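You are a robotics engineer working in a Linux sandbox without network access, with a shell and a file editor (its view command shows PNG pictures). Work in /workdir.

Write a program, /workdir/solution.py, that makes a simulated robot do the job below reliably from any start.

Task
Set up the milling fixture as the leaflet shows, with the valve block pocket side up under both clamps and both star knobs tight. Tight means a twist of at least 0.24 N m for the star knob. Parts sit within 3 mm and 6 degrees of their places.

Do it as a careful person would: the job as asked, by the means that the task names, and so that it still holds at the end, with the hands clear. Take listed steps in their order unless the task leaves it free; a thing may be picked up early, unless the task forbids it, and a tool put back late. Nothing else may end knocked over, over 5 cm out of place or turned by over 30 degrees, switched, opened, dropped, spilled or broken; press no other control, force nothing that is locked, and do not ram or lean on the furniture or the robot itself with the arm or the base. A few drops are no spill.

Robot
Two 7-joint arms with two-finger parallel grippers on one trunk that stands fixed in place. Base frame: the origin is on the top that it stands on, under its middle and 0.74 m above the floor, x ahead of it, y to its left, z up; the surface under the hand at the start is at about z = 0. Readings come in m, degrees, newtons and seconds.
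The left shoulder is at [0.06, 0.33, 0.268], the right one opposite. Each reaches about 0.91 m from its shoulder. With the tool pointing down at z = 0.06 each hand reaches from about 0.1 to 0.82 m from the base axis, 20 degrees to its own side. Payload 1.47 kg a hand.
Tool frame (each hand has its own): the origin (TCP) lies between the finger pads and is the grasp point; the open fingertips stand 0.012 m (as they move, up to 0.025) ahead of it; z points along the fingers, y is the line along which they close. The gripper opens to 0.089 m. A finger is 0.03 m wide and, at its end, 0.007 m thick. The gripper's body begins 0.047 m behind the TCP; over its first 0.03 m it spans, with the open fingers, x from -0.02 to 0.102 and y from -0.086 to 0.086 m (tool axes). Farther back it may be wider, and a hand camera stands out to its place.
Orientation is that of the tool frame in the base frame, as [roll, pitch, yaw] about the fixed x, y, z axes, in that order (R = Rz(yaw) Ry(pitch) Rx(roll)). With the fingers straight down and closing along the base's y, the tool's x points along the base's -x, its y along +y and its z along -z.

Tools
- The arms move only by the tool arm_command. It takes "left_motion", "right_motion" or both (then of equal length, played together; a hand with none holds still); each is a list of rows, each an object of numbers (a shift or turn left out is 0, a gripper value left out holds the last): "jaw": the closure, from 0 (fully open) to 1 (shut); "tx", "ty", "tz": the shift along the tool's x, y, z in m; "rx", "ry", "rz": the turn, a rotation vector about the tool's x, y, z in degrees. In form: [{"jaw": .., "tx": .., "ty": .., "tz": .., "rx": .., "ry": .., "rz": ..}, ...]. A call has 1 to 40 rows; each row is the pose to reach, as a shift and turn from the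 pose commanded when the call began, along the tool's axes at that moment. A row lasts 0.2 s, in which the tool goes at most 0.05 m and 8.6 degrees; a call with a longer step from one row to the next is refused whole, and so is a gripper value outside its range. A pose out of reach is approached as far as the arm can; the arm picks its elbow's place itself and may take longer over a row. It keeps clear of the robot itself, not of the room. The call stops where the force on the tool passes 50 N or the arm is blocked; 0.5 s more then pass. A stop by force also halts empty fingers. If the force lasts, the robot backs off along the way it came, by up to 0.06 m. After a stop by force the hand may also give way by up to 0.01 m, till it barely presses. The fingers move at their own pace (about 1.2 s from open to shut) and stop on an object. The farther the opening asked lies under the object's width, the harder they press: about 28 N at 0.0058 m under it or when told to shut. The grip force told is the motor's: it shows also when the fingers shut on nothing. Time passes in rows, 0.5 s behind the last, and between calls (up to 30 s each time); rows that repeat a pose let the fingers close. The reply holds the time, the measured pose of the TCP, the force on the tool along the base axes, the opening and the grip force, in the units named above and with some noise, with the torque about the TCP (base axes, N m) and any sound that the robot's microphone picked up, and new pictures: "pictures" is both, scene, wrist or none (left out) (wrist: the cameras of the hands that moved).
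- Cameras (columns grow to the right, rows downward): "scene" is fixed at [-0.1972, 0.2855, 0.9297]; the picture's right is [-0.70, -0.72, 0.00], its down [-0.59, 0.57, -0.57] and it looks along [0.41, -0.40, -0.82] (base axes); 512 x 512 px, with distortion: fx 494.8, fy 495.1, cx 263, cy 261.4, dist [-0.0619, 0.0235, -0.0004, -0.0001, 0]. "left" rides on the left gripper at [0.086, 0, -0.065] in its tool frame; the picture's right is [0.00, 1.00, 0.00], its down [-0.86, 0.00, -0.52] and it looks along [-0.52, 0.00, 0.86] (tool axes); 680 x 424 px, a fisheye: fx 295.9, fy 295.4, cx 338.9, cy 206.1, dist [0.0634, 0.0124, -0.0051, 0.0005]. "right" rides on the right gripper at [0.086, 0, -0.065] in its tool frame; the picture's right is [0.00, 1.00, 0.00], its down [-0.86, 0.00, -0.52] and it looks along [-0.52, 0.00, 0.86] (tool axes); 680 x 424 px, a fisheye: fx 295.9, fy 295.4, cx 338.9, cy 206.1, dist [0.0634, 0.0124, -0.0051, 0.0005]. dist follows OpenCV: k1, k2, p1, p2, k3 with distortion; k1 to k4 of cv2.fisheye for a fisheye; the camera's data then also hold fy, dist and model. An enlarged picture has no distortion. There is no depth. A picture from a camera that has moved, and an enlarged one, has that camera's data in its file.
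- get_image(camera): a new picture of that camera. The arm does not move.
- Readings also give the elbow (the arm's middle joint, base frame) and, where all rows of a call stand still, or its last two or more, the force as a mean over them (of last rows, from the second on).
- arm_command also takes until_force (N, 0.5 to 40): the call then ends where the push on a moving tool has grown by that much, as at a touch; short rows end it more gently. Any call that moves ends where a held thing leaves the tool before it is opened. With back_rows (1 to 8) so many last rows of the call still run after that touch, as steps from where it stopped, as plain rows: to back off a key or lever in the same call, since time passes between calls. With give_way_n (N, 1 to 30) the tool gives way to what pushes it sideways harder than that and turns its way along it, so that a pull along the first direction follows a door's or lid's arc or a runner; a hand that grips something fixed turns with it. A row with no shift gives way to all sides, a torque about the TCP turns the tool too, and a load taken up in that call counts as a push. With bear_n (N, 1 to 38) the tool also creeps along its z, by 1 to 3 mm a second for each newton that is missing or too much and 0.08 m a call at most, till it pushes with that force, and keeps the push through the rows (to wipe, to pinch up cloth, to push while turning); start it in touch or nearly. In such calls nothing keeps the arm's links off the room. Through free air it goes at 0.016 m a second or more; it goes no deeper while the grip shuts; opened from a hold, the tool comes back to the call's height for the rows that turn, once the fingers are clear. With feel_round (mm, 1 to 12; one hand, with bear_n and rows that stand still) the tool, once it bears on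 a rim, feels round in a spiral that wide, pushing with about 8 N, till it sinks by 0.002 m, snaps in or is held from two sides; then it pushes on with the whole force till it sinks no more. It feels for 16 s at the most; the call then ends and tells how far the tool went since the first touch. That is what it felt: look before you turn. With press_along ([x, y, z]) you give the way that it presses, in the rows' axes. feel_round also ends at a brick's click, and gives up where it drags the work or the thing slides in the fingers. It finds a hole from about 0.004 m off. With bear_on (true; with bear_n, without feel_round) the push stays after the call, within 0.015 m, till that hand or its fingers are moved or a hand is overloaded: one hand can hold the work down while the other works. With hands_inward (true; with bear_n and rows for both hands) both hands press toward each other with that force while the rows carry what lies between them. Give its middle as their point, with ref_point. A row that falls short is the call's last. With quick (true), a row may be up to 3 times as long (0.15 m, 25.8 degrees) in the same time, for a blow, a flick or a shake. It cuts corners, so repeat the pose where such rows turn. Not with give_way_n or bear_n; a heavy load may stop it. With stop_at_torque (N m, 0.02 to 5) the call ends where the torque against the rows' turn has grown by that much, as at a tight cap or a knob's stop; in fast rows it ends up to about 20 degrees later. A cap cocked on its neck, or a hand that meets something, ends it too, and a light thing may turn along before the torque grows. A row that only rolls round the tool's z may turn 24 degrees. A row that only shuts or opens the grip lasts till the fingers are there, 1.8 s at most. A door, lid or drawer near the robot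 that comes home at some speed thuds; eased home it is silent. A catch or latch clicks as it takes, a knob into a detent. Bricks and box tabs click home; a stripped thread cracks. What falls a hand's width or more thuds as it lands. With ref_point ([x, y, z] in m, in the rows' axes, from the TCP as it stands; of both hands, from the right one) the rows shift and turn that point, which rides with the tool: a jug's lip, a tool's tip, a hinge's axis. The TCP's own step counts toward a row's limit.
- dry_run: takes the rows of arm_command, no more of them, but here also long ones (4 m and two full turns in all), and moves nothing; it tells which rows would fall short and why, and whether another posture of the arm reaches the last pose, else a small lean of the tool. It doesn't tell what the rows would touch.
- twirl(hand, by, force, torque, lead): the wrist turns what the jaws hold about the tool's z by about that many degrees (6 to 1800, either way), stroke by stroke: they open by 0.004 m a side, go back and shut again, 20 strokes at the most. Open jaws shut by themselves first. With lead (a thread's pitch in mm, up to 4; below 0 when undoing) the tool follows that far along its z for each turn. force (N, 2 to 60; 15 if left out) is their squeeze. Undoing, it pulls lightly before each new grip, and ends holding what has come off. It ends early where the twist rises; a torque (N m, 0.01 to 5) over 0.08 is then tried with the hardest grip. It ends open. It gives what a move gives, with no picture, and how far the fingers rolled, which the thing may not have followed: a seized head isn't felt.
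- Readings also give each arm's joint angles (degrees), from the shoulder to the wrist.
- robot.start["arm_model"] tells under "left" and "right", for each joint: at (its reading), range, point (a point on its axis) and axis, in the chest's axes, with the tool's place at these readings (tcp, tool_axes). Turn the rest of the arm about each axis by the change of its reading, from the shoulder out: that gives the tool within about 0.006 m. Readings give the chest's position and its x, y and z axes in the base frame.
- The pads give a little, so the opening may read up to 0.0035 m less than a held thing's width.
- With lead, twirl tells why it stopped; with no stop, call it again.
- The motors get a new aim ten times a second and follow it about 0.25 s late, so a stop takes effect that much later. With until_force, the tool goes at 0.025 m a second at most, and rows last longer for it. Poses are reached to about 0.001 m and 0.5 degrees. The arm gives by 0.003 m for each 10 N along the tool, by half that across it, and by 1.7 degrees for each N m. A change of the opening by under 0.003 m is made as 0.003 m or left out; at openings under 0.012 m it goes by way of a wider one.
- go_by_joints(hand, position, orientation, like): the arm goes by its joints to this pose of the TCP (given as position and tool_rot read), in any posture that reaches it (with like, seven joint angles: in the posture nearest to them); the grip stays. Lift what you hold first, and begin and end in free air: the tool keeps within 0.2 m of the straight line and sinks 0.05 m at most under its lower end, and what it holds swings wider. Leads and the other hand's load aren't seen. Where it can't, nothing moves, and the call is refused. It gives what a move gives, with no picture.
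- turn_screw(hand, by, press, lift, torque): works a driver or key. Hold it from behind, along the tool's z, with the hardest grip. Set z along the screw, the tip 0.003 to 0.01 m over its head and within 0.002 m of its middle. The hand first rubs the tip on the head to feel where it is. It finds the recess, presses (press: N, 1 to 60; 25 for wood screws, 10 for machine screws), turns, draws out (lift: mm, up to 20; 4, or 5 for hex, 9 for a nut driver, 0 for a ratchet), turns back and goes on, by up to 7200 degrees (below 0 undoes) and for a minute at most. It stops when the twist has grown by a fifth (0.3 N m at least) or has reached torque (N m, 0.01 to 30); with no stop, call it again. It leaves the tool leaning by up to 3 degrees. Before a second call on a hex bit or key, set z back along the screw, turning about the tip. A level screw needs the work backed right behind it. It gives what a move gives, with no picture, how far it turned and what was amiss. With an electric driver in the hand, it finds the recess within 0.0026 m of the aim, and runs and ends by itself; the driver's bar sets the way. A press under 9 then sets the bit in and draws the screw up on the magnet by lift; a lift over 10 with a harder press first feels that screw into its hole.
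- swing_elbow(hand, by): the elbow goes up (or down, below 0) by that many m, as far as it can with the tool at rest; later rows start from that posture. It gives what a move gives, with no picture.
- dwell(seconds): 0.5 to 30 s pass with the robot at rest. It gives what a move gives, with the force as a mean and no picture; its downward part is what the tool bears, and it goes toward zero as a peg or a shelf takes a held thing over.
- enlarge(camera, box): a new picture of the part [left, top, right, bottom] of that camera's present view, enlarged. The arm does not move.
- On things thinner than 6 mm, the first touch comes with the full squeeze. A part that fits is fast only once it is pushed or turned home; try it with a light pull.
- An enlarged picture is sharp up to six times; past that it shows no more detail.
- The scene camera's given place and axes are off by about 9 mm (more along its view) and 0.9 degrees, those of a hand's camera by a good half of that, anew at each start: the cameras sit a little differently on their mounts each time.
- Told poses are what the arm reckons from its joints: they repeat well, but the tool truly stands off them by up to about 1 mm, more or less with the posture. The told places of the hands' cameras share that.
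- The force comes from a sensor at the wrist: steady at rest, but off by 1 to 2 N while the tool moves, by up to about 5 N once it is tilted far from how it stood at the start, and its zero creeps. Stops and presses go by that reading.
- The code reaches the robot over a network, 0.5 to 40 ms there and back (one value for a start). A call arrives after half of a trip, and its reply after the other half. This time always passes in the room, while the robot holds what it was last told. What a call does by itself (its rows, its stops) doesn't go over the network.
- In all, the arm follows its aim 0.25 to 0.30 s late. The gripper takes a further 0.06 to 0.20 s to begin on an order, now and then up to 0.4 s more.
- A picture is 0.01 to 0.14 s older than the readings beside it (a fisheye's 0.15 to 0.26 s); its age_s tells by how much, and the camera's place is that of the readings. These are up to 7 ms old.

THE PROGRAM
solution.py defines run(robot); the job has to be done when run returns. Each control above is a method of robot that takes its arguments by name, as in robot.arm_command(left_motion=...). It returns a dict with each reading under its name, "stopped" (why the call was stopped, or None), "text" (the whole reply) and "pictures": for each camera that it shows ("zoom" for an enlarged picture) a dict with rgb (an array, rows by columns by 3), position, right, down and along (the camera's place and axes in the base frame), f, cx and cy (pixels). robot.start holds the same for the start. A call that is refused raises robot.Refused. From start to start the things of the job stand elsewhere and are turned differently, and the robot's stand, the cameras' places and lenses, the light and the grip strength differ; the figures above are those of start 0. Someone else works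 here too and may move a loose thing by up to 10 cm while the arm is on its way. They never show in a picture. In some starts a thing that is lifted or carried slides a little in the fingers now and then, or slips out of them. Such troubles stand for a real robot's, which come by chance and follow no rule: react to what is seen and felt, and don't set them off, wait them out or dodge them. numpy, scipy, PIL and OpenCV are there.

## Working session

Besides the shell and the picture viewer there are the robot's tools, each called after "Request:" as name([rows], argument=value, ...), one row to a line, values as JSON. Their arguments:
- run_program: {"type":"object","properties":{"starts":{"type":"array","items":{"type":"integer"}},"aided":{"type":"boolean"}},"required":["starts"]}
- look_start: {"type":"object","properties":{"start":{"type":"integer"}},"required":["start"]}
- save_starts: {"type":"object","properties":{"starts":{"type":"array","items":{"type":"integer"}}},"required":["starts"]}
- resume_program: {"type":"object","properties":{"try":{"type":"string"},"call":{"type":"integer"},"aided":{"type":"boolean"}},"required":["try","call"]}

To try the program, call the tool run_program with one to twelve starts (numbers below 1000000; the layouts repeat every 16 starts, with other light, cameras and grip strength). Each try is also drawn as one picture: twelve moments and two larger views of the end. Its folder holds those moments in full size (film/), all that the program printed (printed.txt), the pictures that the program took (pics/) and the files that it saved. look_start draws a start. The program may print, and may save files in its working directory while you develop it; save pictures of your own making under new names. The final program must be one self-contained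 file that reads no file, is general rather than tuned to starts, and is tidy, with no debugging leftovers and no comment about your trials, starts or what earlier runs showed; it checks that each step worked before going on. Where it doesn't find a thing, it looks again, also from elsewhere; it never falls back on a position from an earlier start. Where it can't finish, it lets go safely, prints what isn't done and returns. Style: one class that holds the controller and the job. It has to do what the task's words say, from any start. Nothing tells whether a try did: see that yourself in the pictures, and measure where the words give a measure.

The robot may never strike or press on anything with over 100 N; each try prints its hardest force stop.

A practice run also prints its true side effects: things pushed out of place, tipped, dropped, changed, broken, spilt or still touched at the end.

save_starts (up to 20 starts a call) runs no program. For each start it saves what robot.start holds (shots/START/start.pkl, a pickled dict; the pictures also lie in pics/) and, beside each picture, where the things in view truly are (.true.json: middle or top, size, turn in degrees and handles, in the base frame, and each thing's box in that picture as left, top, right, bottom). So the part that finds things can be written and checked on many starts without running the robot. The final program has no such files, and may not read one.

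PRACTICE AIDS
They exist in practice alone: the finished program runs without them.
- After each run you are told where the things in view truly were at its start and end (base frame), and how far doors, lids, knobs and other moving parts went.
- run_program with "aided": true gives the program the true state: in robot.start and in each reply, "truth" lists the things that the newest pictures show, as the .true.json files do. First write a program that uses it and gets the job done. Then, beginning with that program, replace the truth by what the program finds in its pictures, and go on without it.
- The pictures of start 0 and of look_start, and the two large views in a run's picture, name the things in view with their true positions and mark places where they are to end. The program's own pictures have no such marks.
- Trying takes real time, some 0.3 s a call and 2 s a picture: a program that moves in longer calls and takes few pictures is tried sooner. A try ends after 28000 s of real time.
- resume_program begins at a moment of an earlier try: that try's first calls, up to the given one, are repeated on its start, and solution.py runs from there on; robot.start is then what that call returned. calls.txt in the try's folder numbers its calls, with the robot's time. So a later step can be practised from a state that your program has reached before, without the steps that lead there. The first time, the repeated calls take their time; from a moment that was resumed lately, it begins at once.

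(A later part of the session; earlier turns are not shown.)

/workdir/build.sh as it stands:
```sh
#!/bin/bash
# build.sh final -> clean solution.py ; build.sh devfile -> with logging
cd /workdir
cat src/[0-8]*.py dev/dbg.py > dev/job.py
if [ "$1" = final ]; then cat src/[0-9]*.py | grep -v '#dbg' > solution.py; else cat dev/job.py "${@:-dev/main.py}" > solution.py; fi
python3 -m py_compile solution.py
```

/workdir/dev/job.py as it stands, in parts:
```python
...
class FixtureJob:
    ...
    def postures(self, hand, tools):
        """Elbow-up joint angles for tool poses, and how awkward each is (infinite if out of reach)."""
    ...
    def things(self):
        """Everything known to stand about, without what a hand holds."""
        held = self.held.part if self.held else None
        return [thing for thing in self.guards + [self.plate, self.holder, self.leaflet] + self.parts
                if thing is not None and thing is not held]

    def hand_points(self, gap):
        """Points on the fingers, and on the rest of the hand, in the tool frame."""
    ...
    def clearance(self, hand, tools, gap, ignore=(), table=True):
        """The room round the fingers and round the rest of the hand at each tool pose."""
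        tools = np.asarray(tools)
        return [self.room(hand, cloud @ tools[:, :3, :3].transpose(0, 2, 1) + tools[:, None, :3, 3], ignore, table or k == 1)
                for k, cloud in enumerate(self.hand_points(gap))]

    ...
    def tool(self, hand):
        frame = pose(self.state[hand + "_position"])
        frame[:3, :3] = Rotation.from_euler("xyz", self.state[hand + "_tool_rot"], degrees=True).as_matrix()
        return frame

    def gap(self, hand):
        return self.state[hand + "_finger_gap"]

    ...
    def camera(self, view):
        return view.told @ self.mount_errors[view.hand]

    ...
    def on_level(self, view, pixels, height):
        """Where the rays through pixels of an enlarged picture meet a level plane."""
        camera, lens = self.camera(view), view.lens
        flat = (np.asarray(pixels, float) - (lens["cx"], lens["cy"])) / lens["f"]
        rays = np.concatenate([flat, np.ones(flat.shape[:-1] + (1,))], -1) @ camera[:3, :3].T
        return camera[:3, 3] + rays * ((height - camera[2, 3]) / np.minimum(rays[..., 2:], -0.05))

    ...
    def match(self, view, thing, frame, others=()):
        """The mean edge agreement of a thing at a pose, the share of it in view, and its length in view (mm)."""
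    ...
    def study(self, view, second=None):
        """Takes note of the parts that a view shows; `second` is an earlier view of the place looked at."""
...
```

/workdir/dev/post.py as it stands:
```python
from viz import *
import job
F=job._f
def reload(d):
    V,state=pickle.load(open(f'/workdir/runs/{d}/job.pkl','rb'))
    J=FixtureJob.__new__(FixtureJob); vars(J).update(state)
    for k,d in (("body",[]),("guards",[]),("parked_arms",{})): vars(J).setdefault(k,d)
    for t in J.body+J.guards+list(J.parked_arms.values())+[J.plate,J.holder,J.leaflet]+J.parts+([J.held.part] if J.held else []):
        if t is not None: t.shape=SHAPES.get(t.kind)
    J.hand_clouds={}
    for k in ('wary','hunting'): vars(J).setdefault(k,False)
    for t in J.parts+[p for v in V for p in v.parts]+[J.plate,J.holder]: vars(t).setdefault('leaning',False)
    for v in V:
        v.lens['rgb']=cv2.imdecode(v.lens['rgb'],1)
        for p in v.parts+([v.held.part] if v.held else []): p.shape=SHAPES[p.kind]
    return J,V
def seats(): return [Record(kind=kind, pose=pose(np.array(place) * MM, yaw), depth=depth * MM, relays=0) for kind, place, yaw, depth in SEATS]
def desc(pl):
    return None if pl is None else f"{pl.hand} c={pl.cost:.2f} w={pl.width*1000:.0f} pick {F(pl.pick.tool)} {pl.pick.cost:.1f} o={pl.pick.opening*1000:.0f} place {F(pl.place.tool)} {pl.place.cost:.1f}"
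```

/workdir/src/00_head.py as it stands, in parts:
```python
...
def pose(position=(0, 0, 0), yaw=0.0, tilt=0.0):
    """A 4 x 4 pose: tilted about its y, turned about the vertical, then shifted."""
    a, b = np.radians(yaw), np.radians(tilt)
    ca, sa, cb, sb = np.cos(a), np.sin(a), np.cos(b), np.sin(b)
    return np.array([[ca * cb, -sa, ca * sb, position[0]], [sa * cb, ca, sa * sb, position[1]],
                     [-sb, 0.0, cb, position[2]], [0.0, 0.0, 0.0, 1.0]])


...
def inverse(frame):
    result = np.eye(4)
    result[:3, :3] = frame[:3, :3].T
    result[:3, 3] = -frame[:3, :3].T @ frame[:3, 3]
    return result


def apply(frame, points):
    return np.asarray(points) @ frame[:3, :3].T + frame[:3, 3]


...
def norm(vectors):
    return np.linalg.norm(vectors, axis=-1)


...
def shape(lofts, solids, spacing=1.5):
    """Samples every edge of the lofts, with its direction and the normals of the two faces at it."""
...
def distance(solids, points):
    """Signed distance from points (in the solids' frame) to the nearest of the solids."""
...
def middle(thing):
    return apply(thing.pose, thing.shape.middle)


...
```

```bash
cd /workdir/dev && cat > t31.py <<'EOF'
from post import *
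# replays the first search of a run and compares what is found
for run in sys.argv[1:]:
    J,V=reload(run); J.phantoms=[]; J.held=None; J.hunting=False; t=time.time(); bad=0; n=0
    for i,v in enumerate(V[:-1]):
        if len(v.parts)==15 or any(p.seated for p in v.parts): break
        new=[p for p in V[i+1].parts if not any(q.kind==p.kind and norm(middle(q)-middle(p))<0.002 for q in v.parts)]
        if not new: continue
        J.parts=list(v.parts); J.holder.pose=V[i+1].holder; J.doubts=[]
        centre=J.on_level(v,np.array(v.lens['rgb'].shape[1::-1])/2,0.02)
        aimed=J.camera(v)[2,3]<0.33
        second=None
        if aimed:
            p=min(new,key=lambda p:norm(middle(p)-centre))
            for w in V[i-1::-1]:
                if w.lens.get('model')!='fisheye' and J.match(w,p,p.pose).share>0.9: second=Record(view=w,place=middle(p)); break
        J.study(v,second)
        got=[p for p in J.parts if not any(p is q for q in v.parts)]
        for p in new:
            n+=1
            m=[q for q in got if q.kind==p.kind and norm(middle(q)-middle(p))<0.002 and abs(abs(q.pose[2,2])-abs(p.pose[2,2]))<0.1]
            if not m or m[0].merit<p.merit-0.1: print(run,i,'MISSED/WORSE',p.kind,middle(p),round(p.merit,2),[round(q.merit,2) for q in m],aimed,flush=True)
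        for q in got:
            if not any(q.kind==p.kind and norm(middle(q)-middle(p))<0.003 for p in V[i+1].parts+V[min(len(V)-1,i+14)].parts): print(run,i,'EXTRA',q.kind,middle(q),round(q.merit,2),flush=True)
        for w in V: w.cache={}
    print(run,'checked',n,round(time.time()-t),flush=True)
EOF
(timeout 570 python3 t31.py 023_start12 023_start4 025_start11 027_start19 > ../tmp/r1.txt 2>&1 & timeout 570 python3 t31.py 023_start7 025_start14 027_start18 025_start6 > ../tmp/r2.txt 2>&1; wait); cat ../tmp/r1.txt ../tmp/r2.txt
```

```text
023_start12 14 MISSED/WORSE thin pin [ 0.3215 -0.2968  0.034 ] 1.25 [] True
023_start12 14 EXTRA thick pin [ 0.3318 -0.3076  0.006 ] 0.98
023_start12 19 MISSED/WORSE post [ 0.4008 -0.5453  0.01  ] 1.04 [] True
023_start12 checked 15 43
023_start4 32 MISSED/WORSE button [ 0.0877 -0.4529  0.0125] 1.5 [] True
023_start4 checked 15 34
025_start11 checked 15 40
027_start19 checked 15 38
023_start7 16 MISSED/WORSE post [ 0.3244 -0.6671  0.01  ] 1.14 [] True
023_start7 16 MISSED/WORSE ball [ 0.3602 -0.6833  0.0275] 1.48 [] True
023_start7 checked 15 32
025_start14 checked 15 38
027_start18 15 MISSED/WORSE block [0.2321 0.2636 0.0123] 1.84 [np.float64(1.6)] True
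027_start18 checked 15 39
025_start6 21 MISSED/WORSE block [0.1169 0.1707 0.012 ] 1.85 [np.float64(1.56)] True
025_start6 checked 15 42
```

```bash
cd /workdir/dev && sed 's/^for run in sys.argv/FixtureJob.covers=lambda s,v,t,f,p,sh: np.ones(len(sh),bool)\nfor run in sys.argv/' t31.py > t32.py && (timeout 570 python3 t32.py 023_start12 023_start4  > ../tmp/r1.txt 2>&1 & timeout 570 python3 t32.py 023_start7 027_start18 025_start6 > ../tmp/r2.txt 2>&1; wait); cat ../tmp/r1.txt ../tmp/r2.txt; grep -n -A22 'view 14 ' ../runs/023_start12/log.txt | cut -c1-170; grep -n 'found' ../runs/023_start12/log.txt | cut -c1-170
```

```text
023_start12 14 MISSED/WORSE thin pin [ 0.3215 -0.2968  0.034 ] 1.25 [] True
023_start12 14 EXTRA thick pin [ 0.3318 -0.3076  0.006 ] 0.98
023_start12 19 MISSED/WORSE post [ 0.4008 -0.5453  0.01  ] 1.04 [] True
023_start12 checked 15 42
023_start4 32 MISSED/WORSE button [ 0.0877 -0.4529  0.0125] 1.5 [] True
023_start4 checked 15 35
023_start7 16 MISSED/WORSE post [ 0.3244 -0.6671  0.01  ] 1.14 [] True
023_start7 16 MISSED/WORSE ball [ 0.3602 -0.6833  0.0275] 1.48 [] True
023_start7 checked 15 31
027_start18 15 MISSED/WORSE block [0.2321 0.2636 0.0123] 1.84 [np.float64(1.6)] True
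027_start18 checked 15 39
025_start6 21 MISSED/WORSE block [0.1169 0.1707 0.012 ] 1.85 [np.float64(1.56)] True
025_start6 checked 15 36
45:      [view 14 ]
46-  blob [ 0.3559 -0.3626  0.025 ] 288 False False None None
47-      guess thin pin 0 [ 0.3215 -0.2975  0.034 ] {score=0.6493 share=1 length=85.08} 0.9354 1.228
48-      guess thick pin -0 [ 0.3217 -0.2941  0.036 ] {score=0.5713 share=1 length=97.41} 0.9577 1.05
49-      guess thick pin 0 [ 0.3217 -0.2943  0.036 ] {score=0.6299 share=1 length=97.38} 0.9581 1.109
50-      guess thin pin 0 [ 0.3215 -0.2968  0.034 ] {score=0.6665 share=1 length=85.05} 0.9434 1.246
51-      guess thick pin 0 [ 0.3318 -0.3076  0.006 ] {score=0.507 share=1 length=97.57} 0.8406 0.9837
52-      guess thick pin 0 [ 0.3184 -0.3103  0.006 ] {score=0.3521 share=1 length=97.68} 0.8488 0.7834
53-      guess thick pin 1 [ 0.3382 -0.2961  0.023 ] {score=0.2657 share=0.7013 length=74.25} 0.3511 0.4093
54-      guess post 0 [ 0.3259 -0.2967  0.04  ] {score=0.4379 share=1 length=170.5} 1 0.9109
55-  blob [ 0.3354 -0.3001  0.025 ] 295 True True (thin pin, 0, [ 0.3215 -0.2968  0.034 ], 0.6665, 1.246) True
56-tile [0.28 0.06 0.  ] 0.7144 {'thick pin', 'knob', 'block', 'button', 'post', 'washer', 'clamp', 'ball'}
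57-      [view 15 ]
58-      guess knob 1 [0.3093 0.0907 0.014 ] {score=0.8922 share=1 length=179.5} 0.9727 1.489
59-      guess knob 0.5 [0.3187 0.0866 0.0153] {score=0.3848 share=1 length=215.2} 0.8452 0.9379
60-      guess knob 0.5 [0.3091 0.0866 0.0153] {score=0.4158 share=1 length=219.4} 0.9323 1.005
61-      guess knob -1 [0.3092 0.0911 0.014 ] {score=0.4031 share=1 length=296.3} 0.9393 1.007
62-      guess knob -0 [0.3108 0.086  0.0175] {score=0.2994 share=1 length=166} 0.8114 0.8287
63-      guess knob -0 [0.3105 0.0949 0.0175] {score=0.2935 share=1 length=167.5} 0.7901 0.8146
64-  blob [0.3096 0.0907 0.025 ] 1105 True False (knob, 1, [0.3093 0.0907 0.014 ], 0.8922, 1.489) True
65-      guess clamp 1 [0.1256 0.0135 0.006 ] {score=0.8925 share=1 length=311.5} 0.989 1.518
66-      guess clamp 1 [0.1256 0.0135 0.006 ] {score=0.8925 share=1 length=311.5} 0.989 1.518
67-      guess thick pin 1 [0.1349 0.0161 0.023 ] {score=0.5452 share=1 length=104.5} 0.2349 0.8255
727:found clamp <[417.5 -97.8  -0. ] yaw 156.9 z [ 0. -0.  1.]> 1.478
728:found button <[ 169.3 -302.7   -0. ] yaw 0.0 z [0. 0. 1.]> 1.41
729:found thin pin <[ 344.4 -299.    34. ] yaw -144.4 z [-0.995  0.096  0.   ]> 1.246
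730:found knob <[309.3  90.7   0. ] yaw 1.3 z [0. 0. 1.]> 1.489
731:found clamp <[125.6  13.5   0. ] yaw -139.9 z [-0.  0.  1.]> 1.518
732:found button <[ 404.7 -416.7   -0. ] yaw -0.0 z [-0.  0.  1.]> 1.367
733:found button <[ 245.7 -578.7   -0. ] yaw -0.0 z [-0.  0.  1.]> 1.392
734:found washer <[ 354.1 -346.1   29. ] yaw -94.7 z [-0.  0.  1.]> 1.608
735:found washer <[ 349.8 -398.1   29. ] yaw -94.7 z [0. 0. 1.]> 1.603
736:found thin pin <[ 291.7 -393.4    6. ] yaw -94.7 z [0. 0. 1.]> 1.497
737:found ball <[ 345.9 -561.6   -0. ] yaw 0.0 z [0. 0. 1.]> 1.434
738:found post <[ 377.6 -529.5   10. ] yaw 145.7 lean -90.0> 1.043
739:found thick pin <[ 122.9 -461.3   -0. ] yaw 0.0 z [ 0. -0.  1.]> 1.527
740:found knob <[590.2  74.6  -0. ] yaw 20.9 z [-0. -0.  1.]> 1.485
741:found block <[ 74.4 148.5   0. ] yaw -89.7 z [0. 0. 1.]> 1.92
```

```bash
cd /workdir && cat > dev/seed.py <<'EOF'
SEED = 2
ODDS = {'block': 0.7, 'ball': 0.9, 'thin pin': 0.0, 'thick pin': 0.0, 'button': 0.0, 'post': 0.2, 'clamp': 0.6, 'washer': 0.8, 'knob': 0.8}
EOF
./build.sh dev/main.py dev/drop.py dev/seed.py && echo ok
```

```text
ok
```

Request:
run_program(starts=[0,6,9,13,15,4], aided=true)

```text
start 0: the program ran to its end; ended at 846 s after 492 calls; force stops 0; side effects: none; picture: runs/028_start0/film.png
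truly, at the start (base frame, m): rest button middle [0.334, -0.189, 0.013], turned 49.0 degrees; rest button middle [0.107, -0.552, 0.013], turned 30.0 degrees; rest button middle [0.407, -0.529, 0.013], turned -77.0 degrees; thick locating pin middle [0.124, -0.093, 0.023], turned -91.0 degrees; thin locating pin middle [0.336, -0.391, 0.029], turned -89.0 degrees; tooling ball middle [0.131, -0.21, 0.027], turned 47.0 degrees; valve block middle [0.196, 0.205, 0.012], turned -41.0 degrees; heel post middle [0.464, -0.465, 0.01], turned -105.0 degrees; strap clamp middle [0.344, 0.045, 0.006], turned -136.0 degrees; thick washer middle [0.394, -0.338, 0.032], turned -89.0 degrees; heel post middle [0.143, -0.401, 0.028], turned -108.0 degrees; strap clamp middle [0.36, 0.168, 0.006], turned 47.0 degrees; thick washer middle [0.394, -0.39, 0.032], turned -89.0 degrees; star knob middle [0.328, -0.055, 0.014], turned 31.0 degrees; star knob middle [0.161, 0.059, 0.014], turned -13.0 degrees; fixture parts holder middle [0.336, -0.417, 0.017], turned -89.0 degrees
truly, at the end (base frame, m): rest button middle [0.212, -0.096, 0.03], turned -67.0 degrees; rest button middle [0.23, -0.204, 0.03], turned -162.0 degrees; rest button middle [0.248, -0.096, 0.03], turned -17.0 degrees; thick locating pin middle [0.218, -0.126, 0.039], turned -91.0 degrees; thin locating pin middle [0.218, -0.176, 0.039], turned -30.0 degrees; tooling ball middle [0.131, -0.21, 0.027], turned 47.0 degrees; valve block middle [0.23, -0.151, 0.054], turned -90.0 degrees; heel post middle [0.38, -0.01, 0.028], turned 163.0 degrees; strap clamp middle [0.344, 0.045, 0.006], turned -136.0 degrees; thick washer middle [0.394, -0.338, 0.032], turned -89.0 degrees; heel post middle [0.23, -0.034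, 0.045], turned 11.0 degrees; strap clamp middle [0.36, 0.168, 0.006], turned 47.0 degrees; thick washer middle [0.394, -0.39, 0.032], turned -89.0 degrees; star knob middle [0.328, -0.051, 0.014], turned 41.0 degrees; star knob middle [0.161, 0.059, 0.014], turned -13.0 degrees; leaflet middle [0.554, -0.132, 0.133], turned -89.0 degrees
Not done: the post would not go into its seat. Still to be fitted: post, clamp, clamp, washer, washer, knob, knob, ball.
seated 7 views 65 cpu 244 MB 371 {'SLIPPED': 1, 'RELAY': 3, 'NOT THERE': 3, 'NOT OUT': 3, 'NO ROUTE': 29, ' feel [': 1, 'in hand again': 2}

start 6: the program ran to its end; ended at 1740 s after 875 calls; force stops 0; side effects: none; picture: runs/028_start6/film.png
truly, at the start (base frame, m): rest button middle [0.165, -0.155, 0.013], turned 161.0 degrees; rest button middle [0.379, -0.457, 0.013], turned 3.0 degrees; rest button middle [0.175, -0.282, 0.013], turned -47.0 degrees; thick locating pin middle [0.406, 0.018, 0.023], turned -164.0 degrees; thin locating pin middle [0.381, -0.315, 0.029], turned -100.0 degrees; tooling ball middle [0.277, -0.373, 0.027], turned 90.0 degrees; valve block middle [0.116, 0.171, 0.012], turned 118.0 degrees; heel post middle [0.146, -0.208, 0.028], turned -164.0 degrees; strap clamp middle [0.297, 0.401, 0.006], turned -3.0 degrees; thick washer middle [0.448, -0.274, 0.032], turned -100.0 degrees; heel post middle [0.366, -0.188, 0.028], turned 32.0 degrees; strap clamp middle [0.397, -0.074, 0.006], turned 70.0 degrees; thick washer middle [0.438, -0.326, 0.032], turned -100.0 degrees; star knob middle [0.32, 0.114, 0.014], turned -81.0 degrees; star knob middle [0.353, 0.23, 0.014], turned -168.0 degrees; leaflet middle [0.574, 0.047, 0.133], turned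 -87.0 degrees
truly, at the end (base frame, m): rest button middle [0.262, 0.004, 0.03], turned 120.0 degrees; rest button middle [0.28, -0.104, 0.029], turned -167.0 degrees; rest button middle [0.298, 0.004, 0.029], turned -138.0 degrees; thick locating pin middle [0.268, -0.026, 0.039], turned -134.0 degrees; thin locating pin middle [0.268, -0.076, 0.039], turned -48.0 degrees; tooling ball middle [0.336, -0.05, 0.044], turned -29.0 degrees; valve block middle [0.28, -0.05, 0.054], turned -90.0 degrees; heel post middle [0.28, -0.166, 0.045], turned 77.0 degrees; strap clamp middle [0.28, -0.14, 0.072], turned -90.0 degrees; thick washer middle [0.28, 0.033, 0.081], turned -57.0 degrees; heel post middle [0.28, 0.066, 0.045], turned 143.0 degrees; strap clamp middle [0.28, 0.04, 0.072], turned 90.0 degrees; thick washer middle [0.28, -0.134, 0.081], turned -60.0 degrees; star knob middle [0.28, -0.134, 0.098], turned -115.0 degrees; star knob middle [0.28, 0.034, 0.098], turned 146.0 degrees
The fixture is set up and both knobs are tight.
seated 15 views 133 cpu 284 MB 386 {'SLIPPED': 6, 'RELAY': 3, ' feel [': 2, 'in hand again': 1}

start 9: the program ran to its end; ended at 1880 s after 972 calls; force stops 0; side effects: none; picture: runs/028_start9/film.png
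truly, at the start (base frame, m): rest button middle [0.144, 0.057, 0.013], turned 45.0 degrees; rest button middle [0.135, -0.217, 0.013], turned 113.0 degrees; rest button middle [0.435, -0.211, 0.013], turned 137.0 degrees; thick locating pin middle [0.431, -0.178, 0.023], turned 88.0 degrees; thin locating pin middle [0.28, -0.323, 0.029], turned -88.0 degrees; tooling ball middle [0.181, -0.262, 0.027], turned -107.0 degrees; valve block middle [0.244, 0.331, 0.012], turned -12.0 degrees; heel post middle [0.398, -0.294, 0.028], turned 10.0 degrees; strap clamp middle [0.242, 0.153, 0.006], turned -135.0 degrees; thick washer middle [0.336, -0.27, 0.032], turned -88.0 degrees; heel post middle [0.425, -0.356, 0.028], turned 162.0 degrees; strap clamp middle [0.419, 0.072, 0.006], turned 97.0 degrees; thick washer middle [0.338, -0.322, 0.032], turned -88.0 degrees; star knob middle [0.402, -0.07, 0.014], turned -71.0 degrees; star knob middle [0.388, 0.216, 0.014], turned -2.0 degrees; leaflet middle [0.586, 0.044, 0.133], turned -98.0 degrees
truly, at the end (base frame, m): rest button middle [0.262, 0.004, 0.03], turned 45.0 degrees; rest button middle [0.28, -0.104, 0.029], turned -9.0 degrees; rest button middle [0.298, 0.004, 0.03], turned 166.0 degrees; thick locating pin middle [0.268, -0.026, 0.039], turned 28.0 degrees; thin locating pin middle [0.268, -0.076, 0.039], turned -91.0 degrees; tooling ball middle [0.336, -0.05, 0.044], turned 64.0 degrees; valve block middle [0.28, -0.05, 0.054], turned -90.0 degrees; heel post middle [0.28, 0.066, 0.045], turned -21.0 degrees; strap clamp middle [0.28, -0.14, 0.072], turned -90.0 degrees; thick washer middle [0.28, 0.034, 0.081], turned -86.0 degrees; heel post middle [0.28, -0.166, 0.045], turned -110.0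 degrees; strap clamp middle [0.28, 0.04, 0.072], turned 90.0 degrees; thick washer middle [0.28, -0.134, 0.081], turned 110.0 degrees; star knob middle [0.28, -0.134, 0.098], turned 163.0 degrees; star knob middle [0.28, 0.034, 0.098], turned -79.0 degrees
The fixture is set up and both knobs are tight.
seated 15 views 160 cpu 354 MB 378 {'SLIPPED': 8, 'RELAY': 5, 'NOT THERE': 1, 'SOUND': 5, ' feel [': 5, 'in hand again': 1}

start 13: the program ran to its end; ended at 2061 s after 1284 calls; force stops 0; side effects: none; picture: runs/028_start13/film.png
truly, at the start (base frame, m): rest button middle [0.452, -0.31, 0.013], turned 3.0 degrees; rest button middle [0.155, -0.154, 0.013], turned 10.0 degrees; rest button middle [0.176, -0.452, 0.013], turned 7.0 degrees; thick locating pin middle [0.422, -0.026, 0.023], turned -44.0 degrees; thin locating pin middle [0.302, -0.37, 0.029], turned -89.0 degrees; tooling ball middle [0.396, -0.474, 0.027], turned 81.0 degrees; valve block middle [0.145, 0.135, 0.012], turned 157.0 degrees; heel post middle [0.181, -0.24, 0.028], turned -134.0 degrees; strap clamp middle [0.486, 0.19, 0.006], turned -174.0 degrees; thick washer middle [0.359, -0.317, 0.032], turned -89.0 degrees; heel post middle [0.219, -0.567, 0.028], turned 132.0 degrees; strap clamp middle [0.288, 0.067, 0.006], turned -138.0 degrees; thick washer middle [0.36, -0.369, 0.032], turned -89.0 degrees; star knob middle [0.281, 0.197, 0.014], turned 35.0 degrees; star knob middle [0.162, -0.105, 0.014], turned 108.0 degrees; leaflet middle [0.58, -0.158, 0.133], turned -89.0 degrees
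truly, at the end (base frame, m): rest button middle [0.298, -0.096, 0.03], turned -117.0 degrees; rest button middle [0.262, -0.096, 0.03], turned -40.0 degrees; rest button middle [0.28, -0.204, 0.03], turned 145.0 degrees; thick locating pin middle [0.268, -0.126, 0.039], turned 158.0 degrees; thin locating pin middle [0.268, -0.176, 0.039], turned -45.0 degrees; tooling ball middle [0.396, -0.474, 0.027], turned 81.0 degrees; valve block middle [0.28, -0.15, 0.054], turned -90.0 degrees; heel post middle [0.28, -0.034, 0.045], turned 107.0 degrees; strap clamp middle [0.28, -0.24, 0.072], turned -90.0 degrees; thick washer middle [0.28, -0.066, 0.081], turned -169.0 degrees; heel post middle [0.28, -0.266, 0.045], turned -127.0 degrees; strap clamp middle [0.28, -0.06, 0.072], turned 90.0 degrees; thick washer middle [0.282, -0.235, 0.091], turned -75.0 degrees; star knob middle [0.281, 0.197, 0.014], turned 35.0 degrees; star knob middle [0.162, -0.105, 0.014], turned 108.0 degrees
Not done: no washer was found. Still to be fitted: washer, knob, knob, ball.
seated 11 views 226 cpu 427 MB 412 {'SLIPPED': 7, 'RELAY': 3, 'NOT THERE': 1, 'NO ROUTE': 7, ' feel [': 3, 'in hand again': 1}

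start 15: the program ran to its end; ended at 1674 s after 834 calls; force stops 0; side effects: none; picture: runs/028_start15/film.png
truly, at the start (base frame, m): rest button middle [0.366, 0.004, 0.013], turned 31.0 degrees; rest button middle [0.139, -0.258, 0.013], turned -62.0 degrees; rest button middle [0.391, -0.408, 0.013], turned 179.0 degrees; thick locating pin middle [0.394, -0.267, 0.023], turned -143.0 degrees; thin locating pin middle [0.272, -0.287, 0.029], turned -83.0 degrees; tooling ball middle [0.163, -0.15, 0.027], turned -68.0 degrees; valve block middle [0.275, 0.22, 0.012], turned -94.0 degrees; heel post middle [0.432, -0.187, 0.028], turned -148.0 degrees; strap clamp middle [0.066, 0.194, 0.006], turned 126.0 degrees; thick washer middle [0.323, -0.229, 0.032], turned -83.0 degrees; heel post middle [0.373, -0.165, 0.028], turned 31.0 degrees; strap clamp middle [0.178, 0.117, 0.006], turned 172.0 degrees; thick washer middle [0.329, -0.28, 0.032], turned -83.0 degrees; star knob middle [0.359, 0.372, 0.014], turned 48.0 degrees; star knob middle [0.432, 0.248, 0.014], turned -142.0 degrees; leaflet middle [0.586, 0.035, 0.133], turned -93.0 degrees
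truly, at the end (base frame, m): rest button middle [0.262, 0.004, 0.03], turned 91.0 degrees; rest button middle [0.298, 0.004, 0.029], turned -172.0 degrees; rest button middle [0.28, -0.104, 0.029], turned -71.0 degrees; thick locating pin middle [0.268, -0.026, 0.039], turned -72.0 degrees; thin locating pin middle [0.268, -0.076, 0.039], turned -80.0 degrees; tooling ball middle [0.336, -0.05, 0.044], turned -173.0 degrees; valve block middle [0.28, -0.05, 0.054], turned -90.0 degrees; heel post middle [0.28, -0.166, 0.045], turned 162.0 degrees; strap clamp middle [0.28, -0.14, 0.072], turned -90.0 degrees; thick washer middle [0.28, 0.034, 0.081], turned -70.0 degrees; heel post middle [0.28, 0.066, 0.045], turned 122.0 degrees; strap clamp middle [0.28, 0.04, 0.072], turned 90.0 degrees; thick washer middle [0.28, -0.134, 0.081], turned 135.0 degrees; star knob middle [0.28, -0.134, 0.098], turned -84.0 degrees; star knob middle [0.28, 0.034, 0.098], turned 102.0 degrees
The fixture is set up and both knobs are tight.
seated 15 views 128 cpu 291 MB 378 {'SLIPPED': 6, 'RELAY': 4, 'SOUND': 2, ' feel [': 4, 'in hand again': 4}

start 4: the program ran to its end; ended at 2565 s after 1115 calls; force stops 0; side effects: none; picture: runs/028_start4/film.png
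truly, at the start (base frame, m): rest button middle [0.378, -0.23, 0.013], turned -10.0 degrees; rest button middle [0.433, -0.518, 0.013], turned -74.0 degrees; rest button middle [0.089, -0.453, 0.013], turned 151.0 degrees; thick locating pin middle [0.061, -0.531, 0.006], turned -82.0 degrees; thin locating pin middle [0.173, -0.532, 0.029], turned -97.0 degrees; tooling ball middle [0.255, -0.64, 0.027], turned -75.0 degrees; valve block middle [0.158, 0.043, 0.012], turned -175.0 degrees; heel post middle [0.066, -0.624, 0.028], turned 121.0 degrees; strap clamp middle [0.239, -0.039, 0.006], turned 18.0 degrees; thick washer middle [0.238, -0.488, 0.032], turned -97.0 degrees; heel post middle [0.175, -0.324, 0.028], turned 95.0 degrees; strap clamp middle [0.249, 0.151, 0.006], turned -85.0 degrees; thick washer middle [0.231, -0.54, 0.032], turned -97.0 degrees; star knob middle [0.353, 0.019, 0.014], turned -145.0 degrees; star knob middle [0.38, -0.283, 0.014], turned -98.0 degrees; fixture parts holder middle [0.17, -0.558, 0.017], turned -97.0 degrees
truly, at the end (base frame, m): rest button middle [0.262, -0.196, 0.03], turned 49.0 degrees; rest button middle [0.28, -0.304, 0.03], turned 75.0 degrees; rest button middle [0.298, -0.196, 0.03], turned 120.0 degrees; thin locating pin middle [0.268, -0.276, 0.039], turned 7.0 degrees; tooling ball middle [0.255, -0.64, 0.027], turned -75.0 degrees; valve block middle [0.28, -0.25, 0.054], turned -90.0 degrees; heel post middle [0.28, -0.366, 0.045], turned -138.0 degrees; strap clamp middle [0.28, -0.16, 0.072], turned 90.0 degrees; thick washer middle [0.237, -0.488, 0.032], turned -97.0 degrees; heel post middle [0.28, -0.134, 0.045], turned 165.0 degrees; strap clamp middle [0.283, -0.34, 0.091],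 turned -59.0 degrees; thick washer middle [0.231, -0.539, 0.032], turned -97.0 degrees; star knob middle [0.353, 0.019, 0.014], turned -145.0 degrees; star knob middle [0.38, -0.283, 0.014], turned -98.0 degrees
Not done: no clamp was found. Still to be fitted: clamp, washer, washer, knob, knob, ball.
seated 9 views 244 cpu 1611 MB 446 {'SLIPPED': 2, 'RELAY': 3, 'NO ROUTE': 6, ' feel [': 2, 'in hand again': 2}
```

```bash
cd /workdir; grep -v 'guess\|\[view\|\[snap' runs/028_start0/log.txt | tail -75 | cut -c1-250 | head -62
```

```text
  grip 0.056 0.056 27.5 (-0.2, -0.4, -0.1)
    feel_to [0.2 0.1 0.1] None (-0.3, -0.5, -4.4)
  place {tool=<[ 229.6 -151.4   65. ] yaw -90.1 lean 0.1> cost=0.1293 index=0 opening=0.068 target=<[ 229.6 -151.8   41.8] yaw 89.9 z [0.001 0.001 1.   ]>}
  in hand [ 0.1765 -0.311   0.3286  0.0593  0.1351 -0.124 ] 0.6959 0.6959
  plate [-0.0173  0.5383  0.    ] {score=0.9144 share=0.1528 length=215.2}
    feel_to [0.2821 0.4108 5.2394] stopped in row 17 (left hand): the force on the tool changed (-0.3, 0.4, -3.4)
  seating [ 0.2501 -0.8876  0.4027] {score=0.8651 share=1 length=441.9}
  seating [ 0.0887 -0.6996  0.4245] {score=0.9132 share=1 length=476.3}
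586 post <[ 143.3 -401.5    0.1] yaw -0.0 z [-0. -0.  1.]> (right, direct, 3.494, <[ 148.6 -410.8   43.8] yaw -60.0 lean -40.0>, 0.032, <[19.9  0.  40.3] yaw 0.0 lean -40.0>)
  hover <[ 142.9 -402.2    0.3] yaw -0.0 z [-0.  0.  1.]> [-0.3274 -0.7022  0.1921] {score=0.6893 share=1 length=198.3}
    feel_to [-1.055   0.2588  0.1208] None (-0.2, 0.9, 0.7)
  grip 0.0198 0.02 28 (0.2, 1.2, 1.1)
    feel_to [0.4 0.2 0. ] None (-0.3, 1, -0.4)
  place {tool=<[235.3 -26.3  60.7] yaw 59.9 lean -40.1> cost=0.478 index=33 opening=0.0318 target=<[229.7 -35.9  16.7] yaw 59.9 z [0.001 0.001 1.   ]>}
  in hand [-1.2075  1.0295  0.6617 -0.1176 -0.365   0.0923] 0.7378 0.7378
  plate [ 0.9007 -0.0379  0.    ] {score=0.6252 share=0.3511 length=380.6}
    feel_to [0.3152 0.3043 5.3609] stopped in row 13 (right hand): the force on the tool change (0.1, 1.1, 0.5)
  seating [0.0936 0.0707 0.608 ] {score=0.7891 share=0.8163 length=137.6}
  seating [0.5032 0.1954 0.4369] {score=0.7306 share=0.8276 length=163.1}
636.5 post <[ 435.8 -459.3   10. ] yaw 165.3 lean -90.0> (right, RELAY, 6.954, <[ 472.9 -469.    30.2] yaw -14.7 lean -20.0>, 0.032, <[-29.1   0.   32.1] yaw 0.0 lean 70.0>)
  hover <[ 436.9 -459.7   10.2] yaw 165.3 lean -90.0> [ 1.0699 -0.3879  0.167 ] {score=0.7165 share=1 length=220.2}
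    feel_to [-0.2695 -0.4076  0.1894] None (-0.3, 0.7, 0.9)
  grip 0.0198 0.02 27.6 (-0.3, 1, 0.8)
    feel_to [-0.5  0.  -0.3] None (-0.3, 0.6, -0.3)
  place {tool=<[369.9   5.7  38.1] yaw -60.0 lean 70.0> cost=3.405 index=87 opening=0.0318 target=<[380.  -11.9   0. ] yaw -60.0 z [0. 0. 1.]>}
  in hand [-0.1002  0.4671  0.382   0.0664  0.7633  0.1784] 0.8651 0.8651
    feel_to [0.2633 0.2309 5.3619] stopped in row 14 (right hand): the force on the tool change (-0.4, 0.4, 0.8)
678.9 post <[380.  -11.9   0. ] yaw -60.0 z [0. 0. 1.]> (left, direct, 1.958, <[383.9 -16.5  39.9] yaw -50.0 lean 0.0>, 0.032, <[-6.   0.  39.9] yaw 0.0 lean 0.0>)
    NO ROUTE right <[353.4  34.3  52.4] yaw -60.0 lean 69.2> <[-130.1 -659.2  340. ] yaw 130.0 lean 0.0>
    NO ROUTE right <[334.4  66.3 106.5] yaw -59.9 lean 69.0> <[-130.1 -659.2  340. ] yaw 130.0 lean 0.0>
    NO ROUTE right <[320.6  91.1 148.5] yaw -59.9 lean 69.1> <[-130.1 -659.2  340. ] yaw -120.0 lean 0.0>
692.5 post <[380.  -11.9   0. ] yaw -60.0 z [0. 0. 1.]> (left, direct, 2.088, <[376.1 -16.5  39.9] yaw -130.0 lean 0.0>, 0.032, <[-6.   0.  39.9] yaw 0.0 lean 0.0>)
    NO ROUTE right <[320.6  91.  148.5] yaw -59.9 lean 69.1> <[-130.1 -659.2  340. ] yaw 130.0 lean 0.0>
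    NO ROUTE right <[320.6  91.  148.5] yaw -59.9 lean 69.1> <[-130.1 -659.2  340. ] yaw 130.0 lean 0.0>
    NO ROUTE right <[320.6  91.  148.5] yaw -59.9 lean 69.1> <[-130.1 -659.2  340. ] yaw -120.0 lean 0.0>
704.9 post <[380.  -11.9   0. ] yaw -60.0 z [0. 0. 1.]> (left, direct, 2.104, <[383.   -6.7  39.9] yaw 60.0 lean 0.0>, 0.032, <[-6.   0.  39.9] yaw 0.0 lean 0.0>)
    NO ROUTE right <[320.6  91.  148.5] yaw -59.9 lean 69.1> <[-130.1 -659.2  340. ] yaw 130.0 lean 0.0>
    NO ROUTE right <[320.6  91.  148.5] yaw -59.9 lean 69.1> <[-130.1 -659.2  340. ] yaw 130.0 lean 0.0>
    NO ROUTE right <[320.6  91.  148.5] yaw -59.9 lean 69.1> <[-130.1 -659.2  340. ] yaw -120.0 lean 0.0>
717.1 post <[380.  -11.9   0. ] yaw -60.0 z [0. 0. 1.]> (left, direct, 2.685, <[374.  -11.9  39.9] yaw 180.0 lean 0.0>, 0.032, <[-6.   0.  39.9] yaw 0.0 lean 0.0>)
    NO ROUTE right <[320.6  91.  148.5] yaw -59.9 lean 69.1> <[-130.1 -659.2  340. ] yaw 130.0 lean 0.0>
    NO ROUTE right <[320.6  91.  148.5] yaw -59.9 lean 69.1> <[-130.1 -659.2  340. ] yaw 130.0 lean 0.0>
    NO ROUTE right <[320.6  91.  148.5] yaw -59.9 lean 69.1> <[-130.1 -659.2  340. ] yaw -120.0 lean 0.0>
730.7 post <[380.  -11.9   0. ] yaw -60.0 z [0. 0. 1.]> (left, direct, 2.853, <[380.  -11.9  39.9] yaw 0.0 lean 0.0>, 0.032, <[ 0.   0.  39.9] yaw 0.0 lean 0.0>)
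    NO ROUTE right <[320.6  91.  148.5] yaw -59.9 lean 69.1> <[-130.1 -659.2  340. ] yaw 130.0 lean 0.0>
    NO ROUTE right <[320.6  91.  148.5] yaw -59.9 lean 69.1> <[-130.1 -659.2  340. ] yaw 130.0 lean 0.0>
    NO ROUTE right <[320.6  91.  148.5] yaw -59.9 lean 69.1> <[-130.1 -659.2  340. ] yaw -120.0 lean 0.0>
745.1 post <[380.  -11.9   0. ] yaw -60.0 z [0. 0. 1.]> (right, direct, 2.967, <[382.5   2.4  44.2] yaw 80.0 lean -30.0>, 0.032, <[ 9.5  0.  45.5] yaw 0.0 lean -30.0>)
    NO ROUTE right <[320.6  91.  148.5] yaw -59.9 lean 69.1> <[386.4  24.6  83.2] yaw 80.0 lean -30.0>
751.4 post <[380.  -11.9   0. ] yaw -60.0 z [0. 0. 1.]> (right, direct, 3.143, <[385.  -25.5  44.2] yaw -70.0 lean -30.0>, 0.032, <[ 9.5  0.  45.5] yaw 0.0 lean -30.0>)
    NO ROUTE right <[320.6  91.  148.5] yaw -59.9 lean 69.1> <[392.7 -46.7  83.2] yaw -70.0 lean -30.0>
760.5 post <[380.  -11.9   0. ] yaw -60.0 z [0. 0. 1.]> (right, direct, 3.163, <[367.4  -4.6  44.2] yaw 150.0 lean -30.0>, 0.032, <[ 9.5  0.  45.5] yaw 0.0 lean -30.0>)
    NO ROUTE right <[320.6  91.  148.5] yaw -59.9 lean 69.1> <[347.9   6.6  83.2] yaw 150.0 lean -30.0>
768.4 post <[380.  -11.9   0. ] yaw -60.0 z [0. 0. 1.]> (left, direct, 3.678, <[380.  -17.9  39.9] yaw -90.0 lean 0.0>, 0.032, <[-6.   0.  39.9] yaw 0.0 lean 0.0>)
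    NO ROUTE right <[320.6  91.  148.5] yaw -59.9 lean 69.1> <[-130.1 -659.2  340. ] yaw 130.0 lean 0.0>
    NO ROUTE right <[320.6  91.  148.5] yaw -59.9 lean 69.1> <[-130.1 -659.2  340. ] yaw 130.0 lean 0.0>
    NO ROUTE right <[320.6  91.  148.5] yaw -59.9 lean 69.1> <[-130.1 -659.2  340. ] yaw -120.0 lean 0.0>
784.7 post <[380.  -11.9   0. ] yaw -60.0 z [0. 0. 1.]> (left, direct, 3.803, <[379.   -6.   39.9] yaw 100.0 lean 0.0>, 0.032, <[-6.   0.  39.9] yaw 0.0 lean 0.0>)
    NO ROUTE right <[320.6  91.  148.5] yaw -59.9 lean 69.1> <[-130.1 -659.2  340. ] yaw 130.0 lean 0.0>
    NO ROUTE right <[320.6  91.  148.5] yaw -59.9 lean 69.1> <[-130.1 -659.2  340. ] yaw 130.0 lean 0.0>
    NO ROUTE right <[320.6  91.  148.5] yaw -59.9 lean 69.1> <[-130.1 -659.2  340. ] yaw -120.0 lean 0.0>
797.4 post <[380.  -11.9   0. ] yaw -60.0 z [0. 0. 1.]> (right, direct, 4.725, <[376.1  -9.6  43.3] yaw -30.0 lean 20.0>, 0.032, <[-10.6   0.   42.2] yaw 0.0 lean 20.0>)
```

```bash
cd /workdir && for s in 13 4; do grep -n 'DROP\|TRUTH\|SEARCHED\|SLIPPED' runs/028_start$s/log.txt | cut -c1-150| tail -9; n=$(grep -n SLIPPED runs/028_start$s/log.txt | tail -1 | cut -d: -f1); sed -n "$((n-8)),$((n+40))p" runs/028_start$s/log.txt | grep -v guess | cut -c1-200 | head -30; done
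```

```text
894:   SEARCHED 1414 set()
922:  DROP washer <[ 282.  -234.2  138.2] yaw 19.9 lean 0.4>
923:  SLIPPED 1488 [ 0.2819 -0.2342  0.1134]
930:   TRUTH thick washer [280. -66.  81.] tilt 180 yaw -169
931:   TRUTH thick washer [ 282. -235.   91.] tilt 41 yaw -75
1024:   SEARCHED 1771 {'washer'}
1031:   TRUTH thick washer [280. -66.  81.] tilt 180 yaw -169
1032:   TRUTH thick washer [ 282. -235.   91.] tilt 41 yaw -75
1135:   SEARCHED 2045 {'washer'}
      [view 153 ] 377 MB
  hover <[ 361.8 -369.1   29.1] yaw -88.8 z [ 0. -0.  1.]> [-0.2642  0.3144  0.0908] {score=0.8884 share=1 length=182.3}
      [snap 61 ]
    feel_to [ 0.1417 -0.215  -0.9921] None (-0.1, 0.2, -0.2)
  grip 0.0241 0.024 27 (-0.2, 0.3, 0)
    feel_to [-0.1  0.  -0.2] None (-0.4, 0.3, -0.1)
  place {tool=<[ 281.8 -233.9  105.4] yaw 20.0 lean 0.1> cost=1.107 index=29 opening=0.0361 target=<[ 281.5 -233.9   77.7] yaw 20.0 z [-0.002 -0.002  1.   ]>}
  DROP washer <[ 282.  -234.2  138.2] yaw 19.9 lean 0.4>
  SLIPPED 1488 [ 0.2819 -0.2342  0.1134]
      [view 154 ] 377 MB
  seating [ 0.0366 -0.198   6.0361] {score=0.2153 share=0.9734 length=159.6}
      [snap 62 ]
      [view 155 ] 377 MB
  seating [0.1884 0.1341 1.0754] {score=0.1268 share=0.9495 length=158.7}
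      [snap 63 ]
   TRUTH thick washer [280. -66.  81.] tilt 180 yaw -169
   TRUTH thick washer [ 282. -235.   91.] tilt 41 yaw -75
tile [ 0.28   -0.2498  0.    ] 1 {'washer'}
      [view 156 ] 377 MB
  blob [ 0.2917 -0.2523  0.025 ] 56 True False None
  blob [ 0.2938 -0.2271  0.025 ] 19 True False None
  blob [ 0.2854 -0.2261  0.025 ] 20 True False None
tile [ 0.28   -0.3698  0.    ] 0.3498 {'washer'}
      [view 157 ] 377 MB
  blob [ 0.2903 -0.2316  0.025 ] 37 True False None
  blob [ 0.2709 -0.2158  0.025 ] 31 True False None
tile [ 0.32   -0.0898  0.    ] 0.2615 {'washer'}
      [view 158 ] 377 MB
  blob [ 0.3267 -0.2867  0.025 ] 507 True False None
  blob [ 0.2781 -0.1535  0.025 ] 43 True False None
1081:   TRUTH strap clamp [ 280. -160.   72.] tilt 180 yaw 90
1082:   TRUTH strap clamp [ 283. -340.   91.] tilt 19 yaw -59
1120:   SEARCHED 1790 set()
1131:   TRUTH strap clamp [ 280. -160.   72.] tilt 180 yaw 90
1132:   TRUTH strap clamp [ 283. -340.   91.] tilt 19 yaw -59
1372:   SEARCHED 2148 {'clamp'}
1379:   TRUTH strap clamp [ 280. -160.   72.] tilt 180 yaw 90
1380:   TRUTH strap clamp [ 283. -340.   91.] tilt 19 yaw -59
1597:   SEARCHED 2535 {'clamp'}
      [view 110 ] 395 MB
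  hover <[248.2 150.7  -0.4] yaw 95.2 z [ 0. -0.  1.]> [ 0.5307  0.0383 -0.3631] {score=0.8126 share=1 length=279.1}
      [snap 44 ]
    feel_to [ 0.6125 -0.2832  0.29  ] None (-0.2, -0.3, -0.6)
  grip 0.0281 0.028 28.2 (0.1, -0.2, -0.5)
    feel_to [-0.3  0.5  0.4] None (0.1, 0, -2.6)
  place {tool=<[ 279.  -341.3   92.4] yaw 90.0 lean 0.0> cost=2.033 index=0 opening=0.0401 target=<[ 278.9 -340.4   65.8] yaw 90.0 z [ 0.001 -0.001  1.   ]>}
  DROP clamp <[ 279.1 -341.3  137.3] yaw 89.7 lean 0.1>
  SLIPPED 1009 [ 0.2794 -0.3403  0.1166]
      [view 111 ] 395 MB
  seating [ 0.0513 -0.2831 28.7197] {score=0.2668 share=0.9607 length=296.8}
      [snap 45 ]
      [view 112 ] 395 MB
  seating [ 0.1255 -0.1105 16.494 ] {score=0.2635 share=0.9758 length=303.9}
      [snap 46 ]
   TRUTH strap clamp [ 280. -160.   72.] tilt 180 yaw 90
   TRUTH strap clamp [ 282. -341.   91.] tilt 25 yaw -84
tile [ 0.28   -0.3504  0.    ] 1 {'clamp'}
      [view 113 ] 395 MB
  blob [ 0.2635 -0.2929  0.025 ] 248 True False None
  blob [ 0.2972 -0.3453  0.025 ] 250 True False None
  blob [ 0.2618 -0.3378  0.025 ] 183 True False None
  blob [ 0.2953 -0.3209  0.025 ] 31 True False None
  blob [ 0.2679 -0.3784  0.025 ] 26 True False None
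inspect [ 0.2972 -0.3453  0.025 ]
      [view 114 ] 395 MB
  blob [ 0.2643 -0.3403  0.025 ] 26 True True None
  blob [ 0.222  -0.3566  0.025 ] 17 False False None
  blob [ 0.2386 -0.3736  0.025 ] 26 True False None
inspect [ 0.2643 -0.3403  0.025 ]
```

```bash
cd /workdir && for f in runs/01[9]*/log.txt runs/02[0-57]*/log.txt; do grep -H -B14 'SLIPPED' $f | grep 'SLIPPED\|hover' | cut -c1-110; done; cd dev; cat > t33.py <<'EOF'
from post import *
J,V=reload('028_start0'); J.held=None
hand='right'; print(F(J.tool(hand)),J.state[hand+'_joint angles'],J.parked)
t=J.tool(hand); print(J.clearance(hand,[t],J.gap(hand)),J.postures(hand,[t]))
for th in J.things()+[J.parked_arms['left']]:
    d=distance(th.shape.solids,apply(inverse(th.pose)@t,np.concatenate(J.hand_points(J.gap(hand))))).min()
    if d<0.05: print(th.kind,d)
EOF
python3 t33.py; grep -n 'NOT OUT\|NOT THERE' ../runs/028_start0/log.txt | cut -c1-420
```

```text
runs/022_start12/log.txt-  hover <[ 74.1 148.8   0.3] yaw -89.6 z [-0.  0.  1.]> [-0.1333  0.0633  0.3349] {sc
runs/022_start12/log.txt:  SLIPPED 1095 [ 0.2997 -0.0418  0.1454]
runs/022_start4/log.txt-  hover <[158.   42.    0.2] yaw 4.9 z [0. 0. 1.]> [ 1.4179 -0.7249  0.2262] {score=0.
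runs/022_start4/log.txt:  SLIPPED 436.2 [ 0.2328 -0.192   0.1066]
runs/023_start1/log.txt-  hover <[402.9  47.3   0.1] yaw -54.5 z [ 0. -0.  1.]> [-0.2914  0.033   0.1222] {sco
runs/023_start1/log.txt:  SLIPPED 599.6 [0.3796 0.0498 0.1043]
runs/023_start12/log.txt-  hover <[ 349.9 -397.7   29.1] yaw -94.7 z [ 0. -0.  1.]> [0.1212 0.4552 0.124 ] {sc
runs/023_start12/log.txt:  SLIPPED 1186 [ 0.4612 -0.1548  0.0964]
runs/025_start11/log.txt:  SLIPPED 1291 [ 0.2317 -0.1745  0.125 ]
runs/027_start18/log.txt-  hover <[184.6   2.8   0.2] yaw 0.0 z [-0. -0.  1.]> [0.5244 0.2856 0.1056] {score=0
runs/027_start18/log.txt:  SLIPPED 601.6 [0.1954 0.0286 0.1207]
runs/027_start26/log.txt-  hover <[427.9 211.3   0.2] yaw -0.0 z [-0. -0.  1.]> [-0.324   0.0053  0.1282] {sco
runs/027_start26/log.txt:  SLIPPED 306.4 [0.3771 0.2563 0.1035]
runs/027_start26/log.txt-  hover <[270.9  22.6  29.2] yaw -90.1 z [0. 0. 1.]> [-0.0523  0.661   0.1857] {score
runs/027_start26/log.txt:  SLIPPED 878.1 [0.2884 0.0909 0.1033]
<[320.6  91.  148.5] yaw -59.9 lean 69.1> [79.0, 50.7, -0.5, 72.0, -42.0, 113.2, 142.3] {'left'}
[array([0.1255]), array([-0.0096])] (array([[ 78.6597,  50.7973,   0.    ,  71.8632, -42.3199, 113.4276, 142.4179]]), array([0.8001]))
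column guard -0.009639823721901877
left arm guard -0.034798019736272875
476:    NOT OUT right <[320.6  91.  148.5] yaw -59.9 lean 69.1> <[320.6  91.  260.3] yaw -59.9 lean 69.1>
477:    NOT THERE right <[320.6  91.  148.5] yaw -59.9 lean 69.1> <[361.3  -1.1  90.3] yaw -30.0 lean 20.0> (79, 50.7, -0.5, 72, -42, 113.2, 142.3) 
478:    NOT OUT right <[320.6  91.  148.5] yaw -59.9 lean 69.1> <[320.6  91.  260.3] yaw -59.9 lean 69.1>
479:    NOT THERE right <[320.6  91.  148.5] yaw -59.9 lean 69.1> <[361.3  -1.1  90.3] yaw -30.0 lean 20.0> (79, 50.7, -0.5, 72, -42, 113.2, 142.3) 
480:    NOT OUT right <[320.6  91.  148.5] yaw -59.9 lean 69.1> <[320.6  91.  260.3] yaw -59.9 lean 69.1>
481:    NOT THERE right <[320.6  91.  148.5] yaw -59.9 lean 69.1> <[361.3  -1.1  90.3] yaw -30.0 lean 20.0> (79, 50.7, -0.5, 72, -42, 113.2, 142.3) 
```

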